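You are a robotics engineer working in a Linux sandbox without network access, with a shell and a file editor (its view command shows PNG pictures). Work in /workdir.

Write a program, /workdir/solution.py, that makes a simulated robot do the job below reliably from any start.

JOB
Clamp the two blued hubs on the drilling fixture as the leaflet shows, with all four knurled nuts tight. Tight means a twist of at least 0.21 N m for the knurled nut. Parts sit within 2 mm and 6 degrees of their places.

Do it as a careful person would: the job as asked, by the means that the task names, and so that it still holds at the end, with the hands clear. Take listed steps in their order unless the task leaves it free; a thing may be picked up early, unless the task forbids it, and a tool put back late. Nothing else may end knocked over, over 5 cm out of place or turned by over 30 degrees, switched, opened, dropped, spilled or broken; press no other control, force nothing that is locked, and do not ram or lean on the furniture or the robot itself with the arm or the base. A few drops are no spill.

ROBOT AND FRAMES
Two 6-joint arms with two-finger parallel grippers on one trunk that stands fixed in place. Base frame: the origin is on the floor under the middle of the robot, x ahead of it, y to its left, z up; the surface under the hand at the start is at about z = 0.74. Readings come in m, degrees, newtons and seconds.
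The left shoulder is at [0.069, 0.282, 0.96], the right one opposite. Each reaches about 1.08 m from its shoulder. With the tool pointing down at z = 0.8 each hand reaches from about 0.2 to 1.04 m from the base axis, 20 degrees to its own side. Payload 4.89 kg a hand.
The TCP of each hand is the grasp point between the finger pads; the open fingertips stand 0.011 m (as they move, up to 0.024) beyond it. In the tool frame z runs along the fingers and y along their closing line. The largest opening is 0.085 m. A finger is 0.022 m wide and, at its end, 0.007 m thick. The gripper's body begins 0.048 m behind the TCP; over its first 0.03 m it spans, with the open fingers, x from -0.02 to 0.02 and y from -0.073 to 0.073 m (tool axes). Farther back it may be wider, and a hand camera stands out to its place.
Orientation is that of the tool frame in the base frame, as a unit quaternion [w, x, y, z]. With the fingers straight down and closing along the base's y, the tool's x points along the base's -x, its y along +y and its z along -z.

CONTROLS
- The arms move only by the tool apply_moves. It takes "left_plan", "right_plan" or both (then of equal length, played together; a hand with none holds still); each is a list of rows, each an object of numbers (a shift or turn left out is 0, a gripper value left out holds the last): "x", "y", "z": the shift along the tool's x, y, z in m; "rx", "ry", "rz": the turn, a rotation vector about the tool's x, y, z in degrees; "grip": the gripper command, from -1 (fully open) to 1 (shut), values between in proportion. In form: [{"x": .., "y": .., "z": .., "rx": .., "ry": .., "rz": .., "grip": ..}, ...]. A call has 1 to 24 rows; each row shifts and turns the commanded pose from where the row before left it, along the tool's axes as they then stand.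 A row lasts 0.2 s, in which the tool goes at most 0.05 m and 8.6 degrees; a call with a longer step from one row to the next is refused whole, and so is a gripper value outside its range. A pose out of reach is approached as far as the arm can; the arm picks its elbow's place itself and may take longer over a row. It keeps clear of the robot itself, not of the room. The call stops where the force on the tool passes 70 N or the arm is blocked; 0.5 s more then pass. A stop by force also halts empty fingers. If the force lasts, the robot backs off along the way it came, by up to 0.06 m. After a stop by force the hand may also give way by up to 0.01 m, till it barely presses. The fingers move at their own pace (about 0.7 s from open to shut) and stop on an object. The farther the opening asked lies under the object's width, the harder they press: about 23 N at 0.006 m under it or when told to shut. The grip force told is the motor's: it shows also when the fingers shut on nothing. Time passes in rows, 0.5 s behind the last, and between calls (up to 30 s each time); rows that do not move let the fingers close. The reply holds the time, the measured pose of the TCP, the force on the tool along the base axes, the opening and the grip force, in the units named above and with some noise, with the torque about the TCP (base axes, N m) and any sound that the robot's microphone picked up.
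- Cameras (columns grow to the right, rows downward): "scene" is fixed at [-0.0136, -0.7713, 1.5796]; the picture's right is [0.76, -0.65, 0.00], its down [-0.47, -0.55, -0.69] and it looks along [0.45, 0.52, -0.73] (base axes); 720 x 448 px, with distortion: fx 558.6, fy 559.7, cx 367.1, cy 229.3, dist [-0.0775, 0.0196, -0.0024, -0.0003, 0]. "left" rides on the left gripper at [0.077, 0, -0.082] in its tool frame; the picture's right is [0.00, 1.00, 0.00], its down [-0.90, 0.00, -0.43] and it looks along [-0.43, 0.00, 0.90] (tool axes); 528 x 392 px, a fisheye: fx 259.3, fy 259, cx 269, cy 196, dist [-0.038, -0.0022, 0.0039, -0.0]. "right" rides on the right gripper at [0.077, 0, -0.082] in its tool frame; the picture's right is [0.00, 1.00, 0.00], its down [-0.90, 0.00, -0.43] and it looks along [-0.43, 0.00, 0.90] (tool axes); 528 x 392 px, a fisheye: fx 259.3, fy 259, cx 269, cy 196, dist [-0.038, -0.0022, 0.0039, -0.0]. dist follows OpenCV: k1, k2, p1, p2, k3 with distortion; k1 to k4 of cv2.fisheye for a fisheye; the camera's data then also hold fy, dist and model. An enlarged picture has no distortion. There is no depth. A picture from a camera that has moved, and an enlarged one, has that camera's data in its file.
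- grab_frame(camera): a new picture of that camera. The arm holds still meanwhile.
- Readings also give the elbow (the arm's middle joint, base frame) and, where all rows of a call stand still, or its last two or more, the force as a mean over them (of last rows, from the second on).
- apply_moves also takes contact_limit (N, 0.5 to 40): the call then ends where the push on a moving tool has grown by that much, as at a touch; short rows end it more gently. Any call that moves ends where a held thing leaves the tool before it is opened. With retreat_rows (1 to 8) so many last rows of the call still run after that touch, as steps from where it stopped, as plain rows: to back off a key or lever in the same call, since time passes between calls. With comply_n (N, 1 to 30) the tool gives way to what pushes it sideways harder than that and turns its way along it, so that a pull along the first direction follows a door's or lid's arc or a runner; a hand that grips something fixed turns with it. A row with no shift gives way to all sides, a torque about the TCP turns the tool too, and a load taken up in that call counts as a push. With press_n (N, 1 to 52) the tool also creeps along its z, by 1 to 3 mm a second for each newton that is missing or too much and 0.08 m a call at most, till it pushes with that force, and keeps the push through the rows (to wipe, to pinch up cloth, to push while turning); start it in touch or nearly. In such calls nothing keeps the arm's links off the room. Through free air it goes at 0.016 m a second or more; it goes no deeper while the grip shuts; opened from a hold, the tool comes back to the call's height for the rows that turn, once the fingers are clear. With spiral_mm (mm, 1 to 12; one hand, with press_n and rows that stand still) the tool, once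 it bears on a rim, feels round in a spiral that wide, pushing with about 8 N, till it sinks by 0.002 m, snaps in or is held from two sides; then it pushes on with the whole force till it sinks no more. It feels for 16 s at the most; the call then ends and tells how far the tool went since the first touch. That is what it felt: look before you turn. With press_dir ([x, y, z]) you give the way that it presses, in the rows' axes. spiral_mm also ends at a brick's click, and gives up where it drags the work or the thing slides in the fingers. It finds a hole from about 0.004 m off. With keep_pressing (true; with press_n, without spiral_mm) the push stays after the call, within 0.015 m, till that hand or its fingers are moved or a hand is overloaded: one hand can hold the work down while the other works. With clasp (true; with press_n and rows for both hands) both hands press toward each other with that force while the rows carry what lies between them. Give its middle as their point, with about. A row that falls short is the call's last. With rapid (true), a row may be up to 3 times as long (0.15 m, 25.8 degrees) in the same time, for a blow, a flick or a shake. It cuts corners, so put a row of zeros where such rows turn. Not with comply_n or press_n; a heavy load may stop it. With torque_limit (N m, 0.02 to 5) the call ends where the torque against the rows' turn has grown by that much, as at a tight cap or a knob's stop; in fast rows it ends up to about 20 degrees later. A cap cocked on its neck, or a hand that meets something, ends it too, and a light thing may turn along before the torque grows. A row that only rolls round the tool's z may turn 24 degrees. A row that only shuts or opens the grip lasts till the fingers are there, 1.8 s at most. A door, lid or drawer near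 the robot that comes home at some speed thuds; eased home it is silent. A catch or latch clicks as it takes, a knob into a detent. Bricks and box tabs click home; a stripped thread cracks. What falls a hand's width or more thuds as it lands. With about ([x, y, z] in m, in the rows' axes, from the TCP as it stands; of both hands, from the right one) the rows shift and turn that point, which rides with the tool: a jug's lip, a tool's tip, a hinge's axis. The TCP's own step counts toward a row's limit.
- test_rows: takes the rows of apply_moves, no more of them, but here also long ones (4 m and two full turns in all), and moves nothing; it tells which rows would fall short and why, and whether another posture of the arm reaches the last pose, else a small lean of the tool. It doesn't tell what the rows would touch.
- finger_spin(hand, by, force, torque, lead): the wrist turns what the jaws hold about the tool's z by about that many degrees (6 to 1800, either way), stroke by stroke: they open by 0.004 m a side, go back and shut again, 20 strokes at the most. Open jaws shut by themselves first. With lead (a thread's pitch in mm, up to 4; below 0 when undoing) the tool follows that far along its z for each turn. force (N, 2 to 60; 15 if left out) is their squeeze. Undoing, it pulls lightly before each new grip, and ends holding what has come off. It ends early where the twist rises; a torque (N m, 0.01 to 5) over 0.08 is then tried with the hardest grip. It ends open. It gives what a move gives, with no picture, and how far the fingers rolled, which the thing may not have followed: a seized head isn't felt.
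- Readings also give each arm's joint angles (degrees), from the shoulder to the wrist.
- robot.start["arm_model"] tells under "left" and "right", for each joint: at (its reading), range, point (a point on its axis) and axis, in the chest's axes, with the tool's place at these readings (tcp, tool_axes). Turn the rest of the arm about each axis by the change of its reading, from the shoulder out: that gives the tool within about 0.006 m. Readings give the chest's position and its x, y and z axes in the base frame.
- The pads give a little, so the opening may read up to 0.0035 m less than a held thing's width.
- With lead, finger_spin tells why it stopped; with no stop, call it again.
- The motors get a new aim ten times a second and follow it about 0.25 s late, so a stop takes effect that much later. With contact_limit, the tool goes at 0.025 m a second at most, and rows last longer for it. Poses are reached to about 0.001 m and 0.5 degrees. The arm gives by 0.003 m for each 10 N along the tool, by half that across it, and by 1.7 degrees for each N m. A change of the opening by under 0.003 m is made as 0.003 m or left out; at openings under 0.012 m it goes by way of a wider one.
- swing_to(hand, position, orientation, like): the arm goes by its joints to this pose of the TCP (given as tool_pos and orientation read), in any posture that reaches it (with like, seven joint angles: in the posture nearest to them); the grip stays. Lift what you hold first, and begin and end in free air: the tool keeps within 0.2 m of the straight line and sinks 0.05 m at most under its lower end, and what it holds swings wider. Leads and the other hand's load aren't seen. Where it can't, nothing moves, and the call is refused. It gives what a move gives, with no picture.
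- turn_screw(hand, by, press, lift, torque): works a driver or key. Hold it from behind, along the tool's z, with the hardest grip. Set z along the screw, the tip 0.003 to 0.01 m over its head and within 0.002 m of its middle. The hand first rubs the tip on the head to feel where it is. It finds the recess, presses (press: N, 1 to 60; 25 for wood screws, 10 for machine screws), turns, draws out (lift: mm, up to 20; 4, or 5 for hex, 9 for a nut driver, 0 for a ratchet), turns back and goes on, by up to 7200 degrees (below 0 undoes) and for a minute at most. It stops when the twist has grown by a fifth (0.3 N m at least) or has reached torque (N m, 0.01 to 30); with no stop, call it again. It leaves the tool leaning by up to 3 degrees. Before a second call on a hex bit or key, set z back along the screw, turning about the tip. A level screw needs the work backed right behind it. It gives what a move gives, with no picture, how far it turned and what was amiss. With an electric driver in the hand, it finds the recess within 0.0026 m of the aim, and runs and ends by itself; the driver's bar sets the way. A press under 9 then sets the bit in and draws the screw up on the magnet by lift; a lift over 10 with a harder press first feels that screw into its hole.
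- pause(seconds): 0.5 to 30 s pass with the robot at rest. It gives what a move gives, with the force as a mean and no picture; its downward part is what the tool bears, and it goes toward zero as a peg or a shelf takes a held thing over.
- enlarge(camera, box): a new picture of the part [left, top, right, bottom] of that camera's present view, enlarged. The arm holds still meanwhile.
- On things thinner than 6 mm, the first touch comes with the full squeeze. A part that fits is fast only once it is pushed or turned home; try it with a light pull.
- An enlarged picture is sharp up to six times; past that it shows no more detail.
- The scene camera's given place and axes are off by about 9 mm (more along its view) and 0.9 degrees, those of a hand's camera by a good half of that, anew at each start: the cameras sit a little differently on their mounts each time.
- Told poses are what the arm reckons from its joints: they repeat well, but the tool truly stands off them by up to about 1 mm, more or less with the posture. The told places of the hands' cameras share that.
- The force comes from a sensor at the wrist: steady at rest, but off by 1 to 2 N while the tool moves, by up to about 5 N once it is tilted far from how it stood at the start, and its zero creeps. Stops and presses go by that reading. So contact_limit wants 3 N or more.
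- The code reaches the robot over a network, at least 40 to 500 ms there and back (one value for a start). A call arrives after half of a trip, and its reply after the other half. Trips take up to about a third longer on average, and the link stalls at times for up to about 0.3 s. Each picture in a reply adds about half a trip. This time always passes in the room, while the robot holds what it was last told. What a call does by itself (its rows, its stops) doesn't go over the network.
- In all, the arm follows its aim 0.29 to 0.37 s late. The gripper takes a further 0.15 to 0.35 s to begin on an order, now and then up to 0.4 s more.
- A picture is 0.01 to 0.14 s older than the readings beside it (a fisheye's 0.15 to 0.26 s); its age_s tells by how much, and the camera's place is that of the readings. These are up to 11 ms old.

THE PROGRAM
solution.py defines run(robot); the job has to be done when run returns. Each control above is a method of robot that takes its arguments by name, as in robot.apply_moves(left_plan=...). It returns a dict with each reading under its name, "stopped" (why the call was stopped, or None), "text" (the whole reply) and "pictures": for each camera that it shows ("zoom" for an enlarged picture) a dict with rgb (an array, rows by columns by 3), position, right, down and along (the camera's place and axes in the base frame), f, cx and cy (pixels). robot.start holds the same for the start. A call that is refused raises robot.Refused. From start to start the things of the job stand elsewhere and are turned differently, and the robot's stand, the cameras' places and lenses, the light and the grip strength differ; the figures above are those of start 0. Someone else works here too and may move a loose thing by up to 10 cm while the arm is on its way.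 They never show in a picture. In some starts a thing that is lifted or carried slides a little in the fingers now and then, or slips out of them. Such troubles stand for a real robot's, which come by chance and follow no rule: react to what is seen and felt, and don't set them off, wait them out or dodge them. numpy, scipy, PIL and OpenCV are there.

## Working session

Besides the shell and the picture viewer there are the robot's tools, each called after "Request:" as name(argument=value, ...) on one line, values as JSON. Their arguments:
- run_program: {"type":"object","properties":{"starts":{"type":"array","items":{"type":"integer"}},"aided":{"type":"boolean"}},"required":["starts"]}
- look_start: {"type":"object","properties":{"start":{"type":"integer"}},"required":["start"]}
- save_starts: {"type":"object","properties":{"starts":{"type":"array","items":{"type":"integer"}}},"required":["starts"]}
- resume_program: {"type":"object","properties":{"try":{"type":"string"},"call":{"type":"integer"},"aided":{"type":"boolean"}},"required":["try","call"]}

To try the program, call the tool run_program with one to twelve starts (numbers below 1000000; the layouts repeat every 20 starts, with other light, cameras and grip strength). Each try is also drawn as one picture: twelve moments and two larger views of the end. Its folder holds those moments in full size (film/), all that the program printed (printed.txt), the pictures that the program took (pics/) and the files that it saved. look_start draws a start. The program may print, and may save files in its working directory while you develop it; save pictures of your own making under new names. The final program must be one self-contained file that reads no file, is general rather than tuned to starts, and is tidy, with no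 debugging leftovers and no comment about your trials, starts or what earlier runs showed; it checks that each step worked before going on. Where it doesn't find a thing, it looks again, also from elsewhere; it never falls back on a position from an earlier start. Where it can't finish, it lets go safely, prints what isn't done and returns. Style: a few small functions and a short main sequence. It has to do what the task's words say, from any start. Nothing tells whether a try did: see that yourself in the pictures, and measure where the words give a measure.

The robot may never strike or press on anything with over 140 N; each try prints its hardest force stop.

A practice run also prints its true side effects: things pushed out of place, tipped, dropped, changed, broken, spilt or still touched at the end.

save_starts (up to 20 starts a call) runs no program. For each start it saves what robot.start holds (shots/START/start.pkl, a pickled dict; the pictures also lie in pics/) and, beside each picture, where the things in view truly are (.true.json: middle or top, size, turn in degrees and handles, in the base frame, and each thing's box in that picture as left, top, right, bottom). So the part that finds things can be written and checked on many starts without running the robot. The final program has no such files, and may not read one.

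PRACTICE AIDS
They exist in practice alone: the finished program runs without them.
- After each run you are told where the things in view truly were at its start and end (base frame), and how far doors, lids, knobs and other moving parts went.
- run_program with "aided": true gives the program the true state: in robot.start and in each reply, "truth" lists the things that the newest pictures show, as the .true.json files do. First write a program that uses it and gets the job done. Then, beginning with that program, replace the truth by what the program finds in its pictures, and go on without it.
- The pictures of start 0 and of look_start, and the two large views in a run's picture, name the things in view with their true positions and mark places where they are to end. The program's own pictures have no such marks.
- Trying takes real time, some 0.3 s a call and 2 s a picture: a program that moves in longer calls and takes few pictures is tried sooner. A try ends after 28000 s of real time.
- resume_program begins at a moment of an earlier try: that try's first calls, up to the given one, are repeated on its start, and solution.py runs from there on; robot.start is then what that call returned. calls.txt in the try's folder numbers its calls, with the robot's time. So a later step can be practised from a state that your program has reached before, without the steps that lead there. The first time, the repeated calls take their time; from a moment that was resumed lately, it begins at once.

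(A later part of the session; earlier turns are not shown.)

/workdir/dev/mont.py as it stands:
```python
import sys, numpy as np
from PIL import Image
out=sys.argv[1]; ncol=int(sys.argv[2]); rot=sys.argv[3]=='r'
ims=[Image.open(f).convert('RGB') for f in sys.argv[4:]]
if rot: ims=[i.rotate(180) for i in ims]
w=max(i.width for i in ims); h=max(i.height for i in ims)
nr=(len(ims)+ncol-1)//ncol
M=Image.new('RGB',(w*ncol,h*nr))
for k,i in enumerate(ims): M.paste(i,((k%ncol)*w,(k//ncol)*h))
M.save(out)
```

```bash
cd /workdir; ls runs/052_start156 runs/052_start156/film; head -5 runs/052_start156/calls.txt | cut -c1-250; for d in runs/052_start*; do echo "$d pauses: $(grep -c pause $d/calls.txt) spiral: $(grep -c spiral $d/calls.txt) press: $(grep -c press_n $d/calls.txt)"; grep -n pause $d/calls.txt | cut -c1-160; done; cat /tmp/mont.py
```

```text
runs/052_start156:
calls.txt
film
film.png
pics
printed.txt
solution.py

runs/052_start156/film:
00_0s.png
01_46s.png
02_91s.png
03_150s.png
04_220s.png
05_308s.png
06_424s.png
07_593s.png
08_827s.png
09_975s.png
10_1139s.png
11_1311s.png
1 2.8 s apply_moves
2 4.3 s apply_moves
3 4.4 s enlarge
4 6.4 s apply_moves
5 6.6 s enlarge
runs/052_start156 pauses: 0 spiral: 0 press: 0
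runs/052_start157 pauses: 0 spiral: 0 press: 0
runs/052_start158 pauses: 1 spiral: 0 press: 0
182:182 404.9 s pause
runs/052_start159 pauses: 0 spiral: 0 press: 0
runs/052_start160 pauses: 3 spiral: 0 press: 0
85:85 215.1 s pause
129:129 317.3 s pause
152:152 366.6 s pause
runs/052_start161 pauses: 0 spiral: 0 press: 0
runs/052_start162 pauses: 0 spiral: 0 press: 0
runs/052_start163 pauses: 0 spiral: 0 press: 0
runs/052_start164 pauses: 0 spiral: 0 press: 0
runs/052_start165 pauses: 1 spiral: 0 press: 0
67:67 144.0 s pause
runs/052_start166 pauses: 0 spiral: 0 press: 0
runs/052_start167 pauses: 0 spiral: 0 press: 0
import sys, json
from PIL import Image, ImageDraw
import glob
run=sys.argv[1]; a=int(sys.argv[2]); b=int(sys.argv[3])
fs=[f for f in sorted(glob.glob(f'{run}/pics/*.png')) if a<=int(f.split('/')[-1][:3])<=b]
n=len(fs); cols=int(sys.argv[4]) if len(sys.argv)>4 else 4
s=1280//cols
im=Image.new('RGB',(cols*s,((n+cols-1)//cols)*s))
for i,f in enumerate(fs):
    p=Image.open(f).convert('RGB'); p.thumbnail((s,s)); ImageDraw.Draw(p).text((3,3),f.split('/')[-1],fill='yellow')
    im.paste(p,((i%cols)*s,(i//cols)*s))
im.save('/tmp/m.png')
```

View /workdir/runs/052_start160/film.png

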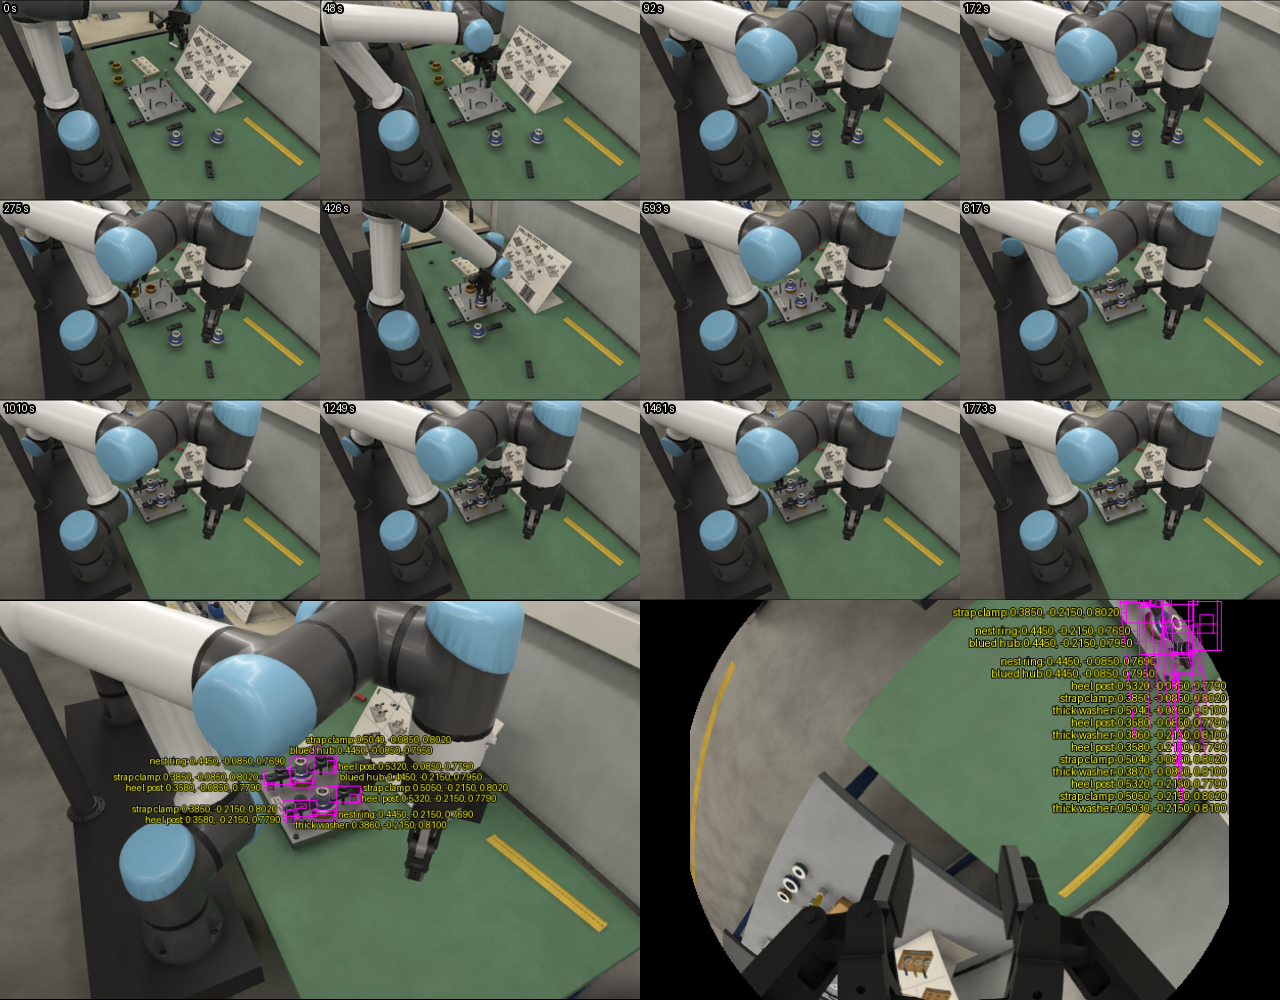

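```bash
cd /workdir && python3 - <<'E'
import glob
from PIL import Image, ImageDraw
s=160
im=Image.new('RGB',(8*s,6*s))
for k,d in enumerate(sorted(glob.glob('runs/052_start*'))):
    fs=sorted(glob.glob(d+'/pics/*zoom*.png'))
    print(d,len(fs),[f.split('/')[-1] for f in fs[-4:]])
    for j,f in enumerate(fs[-4:]):
        p=Image.open(f).convert('RGB').resize((s,s),Image.LANCZOS); ImageDraw.Draw(p).text((3,3),d[-3:]+' '+f.split('/')[-1][:3],fill='yellow')
        im.paste(p,(((k%2)*4+j)*s,(k//2)*s))
im.save('/tmp/m.png')
E
for x in "158 182" "160 85" "160 129" "160 152" "165 67"; do set -- $x; echo "== $1 call $2: pictures before: $(head -$2 runs/052_start$1/calls.txt | grep -c enlarge)"; sed -n "$(($2-5)),$(($2+6))p" runs/052_start$1/calls.txt | cut -c1-200 | tr '\n' ';'; echo; done; ls runs/052_start158/pics | head -8
```

```text
runs/052_start156 110 ['584_zoom.png', '642_zoom.png', '700_zoom.png', '758_zoom.png']
runs/052_start157 110 ['581_zoom.png', '639_zoom.png', '697_zoom.png', '755_zoom.png']
runs/052_start158 128 ['673_zoom.png', '731_zoom.png', '789_zoom.png', '847_zoom.png']
runs/052_start159 121 ['619_zoom.png', '677_zoom.png', '735_zoom.png', '793_zoom.png']
runs/052_start160 131 ['685_zoom.png', '744_zoom.png', '803_zoom.png', '862_zoom.png']
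runs/052_start161 124 ['627_zoom.png', '685_zoom.png', '743_zoom.png', '801_zoom.png']
runs/052_start162 110 ['580_zoom.png', '638_zoom.png', '696_zoom.png', '754_zoom.png']
runs/052_start163 121 ['615_zoom.png', '674_zoom.png', '732_zoom.png', '789_zoom.png']
runs/052_start164 110 ['590_zoom.png', '649_zoom.png', '708_zoom.png', '767_zoom.png']
runs/052_start165 120 ['618_zoom.png', '676_zoom.png', '734_zoom.png', '792_zoom.png']
runs/052_start166 111 ['640_zoom.png', '698_zoom.png', '756_zoom.png', '822_zoom.png']
runs/052_start167 130 ['646_zoom.png', '704_zoom.png', '762_zoom.png', '820_zoom.png']
== 158 call 182: pictures before: 54
177 394.5 s enlarge;178 397.8 s apply_moves;179 399.3 s apply_moves;180 399.9 s test_rows;181 402.6 s apply_moves;182 404.9 s pause;183 406.8 s apply_moves;184 408.6 s apply_moves;185 410.6 s apply_moves;186 413.3 s apply_moves;187 413.6 s enlarge;188 421.0 s apply_moves;
== 160 call 85: pictures before: 32
80 204.8 s enlarge;81 207.6 s apply_moves;82 209.2 s apply_moves;83 209.9 s test_rows;84 212.6 s apply_moves;85 215.1 s pause;86 216.8 s apply_moves;87 218.8 s apply_moves;88 224.7 s apply_moves;89 227.2 s apply_moves;90 228.9 s apply_moves;91 233.7 s apply_moves;
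== 160 call 129: pictures before: 42
124 307.3 s enlarge;125 310.5 s apply_moves;126 312.3 s apply_moves;127 312.9 s test_rows;128 314.9 s apply_moves;129 317.3 s pause;130 319.0 s apply_moves;131 320.8 s apply_moves;132 323.4 s apply_moves;133 325.7 s apply_moves;134 326.1 s enlarge;135 328.4 s apply_moves;
== 160 call 152: pictures before: 48
147 355.2 s enlarge;148 358.6 s apply_moves;149 360.3 s apply_moves;150 360.9 s test_rows;151 364.1 s apply_moves;152 366.6 s pause;153 368.5 s apply_moves;154 370.3 s apply_moves;155 372.2 s apply_moves;156 374.3 s apply_moves;157 374.7 s enlarge;158 377.9 s apply_moves;
== 165 call 67: pictures before: 28
62 134.1 s enlarge;63 136.3 s apply_moves;64 138.6 s apply_moves;65 138.8 s test_rows;66 141.9 s apply_moves;67 144.0 s pause;68 145.5 s apply_moves;69 146.7 s apply_moves;70 148.1 s apply_moves;71 152.4 s apply_moves;72 152.5 s enlarge;73 156.3 s apply_moves;
000_left.json
000_left.png
000_right.json
000_right.png
000_scene.json
000_scene.png
004_zoom.json
004_zoom.png
```

View /tmp/m.png

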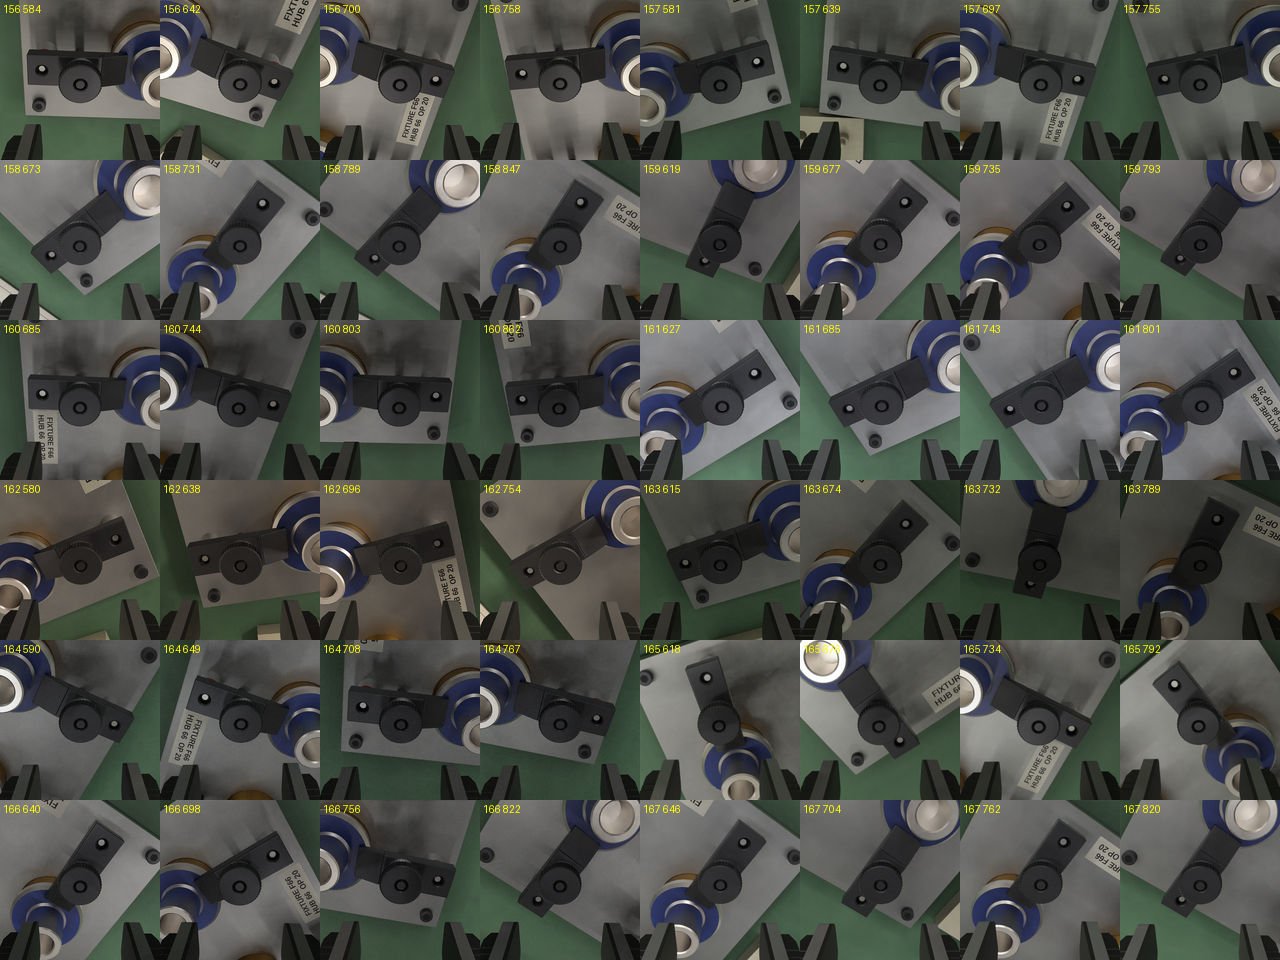

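```bash
cd /workdir && cat > /tmp/ev.py <<'E'
import glob,sys
from PIL import Image, ImageDraw
rows=eval(sys.argv[1]); n=int(sys.argv[2]); s=1280//n
im=Image.new('RGB',(n*s,len(rows)*s))
for k,(st,a) in enumerate(rows):
    fs=sorted(glob.glob(f'runs/052_start{st}/pics/*zoom*.png'))
    for j,f in enumerate(fs[a:a+n]):
        p=Image.open(f).convert('RGB').resize((s,s),Image.LANCZOS); ImageDraw.Draw(p).text((3,3),f'{st} #{a+j}',fill='yellow')
        im.paste(p,(j*s,k*s))
im.save(sys.argv[3] if len(sys.argv)>3 else '/tmp/m.png')
E
python3 /tmp/ev.py "[(158,52),(160,30),(160,40),(160,46),(165,26)]" 7 /tmp/m.png
python3 - <<'E'
import glob
from PIL import Image, ImageDraw
s=80;n=16
for sts,out in (((159,161),'/tmp/m2.png'),((163,167),'/tmp/m3.png')):
    im=Image.new('RGB',(n*s,14*s))
    for k,st in enumerate(sts):
        fs=sorted(glob.glob(f'/workdir/runs/052_start{st}/pics/*zoom*.png'))[24:]
        for j,f in enumerate(fs):
            p=Image.open(f).convert('RGB').resize((s,s),Image.LANCZOS); ImageDraw.Draw(p).text((1,1),f'{st} #{24+j}',fill='yellow')
            im.paste(p,((j%n)*s,(k*7+j//n)*s))
    im.save(out)
E
```

```text
(no output)
```

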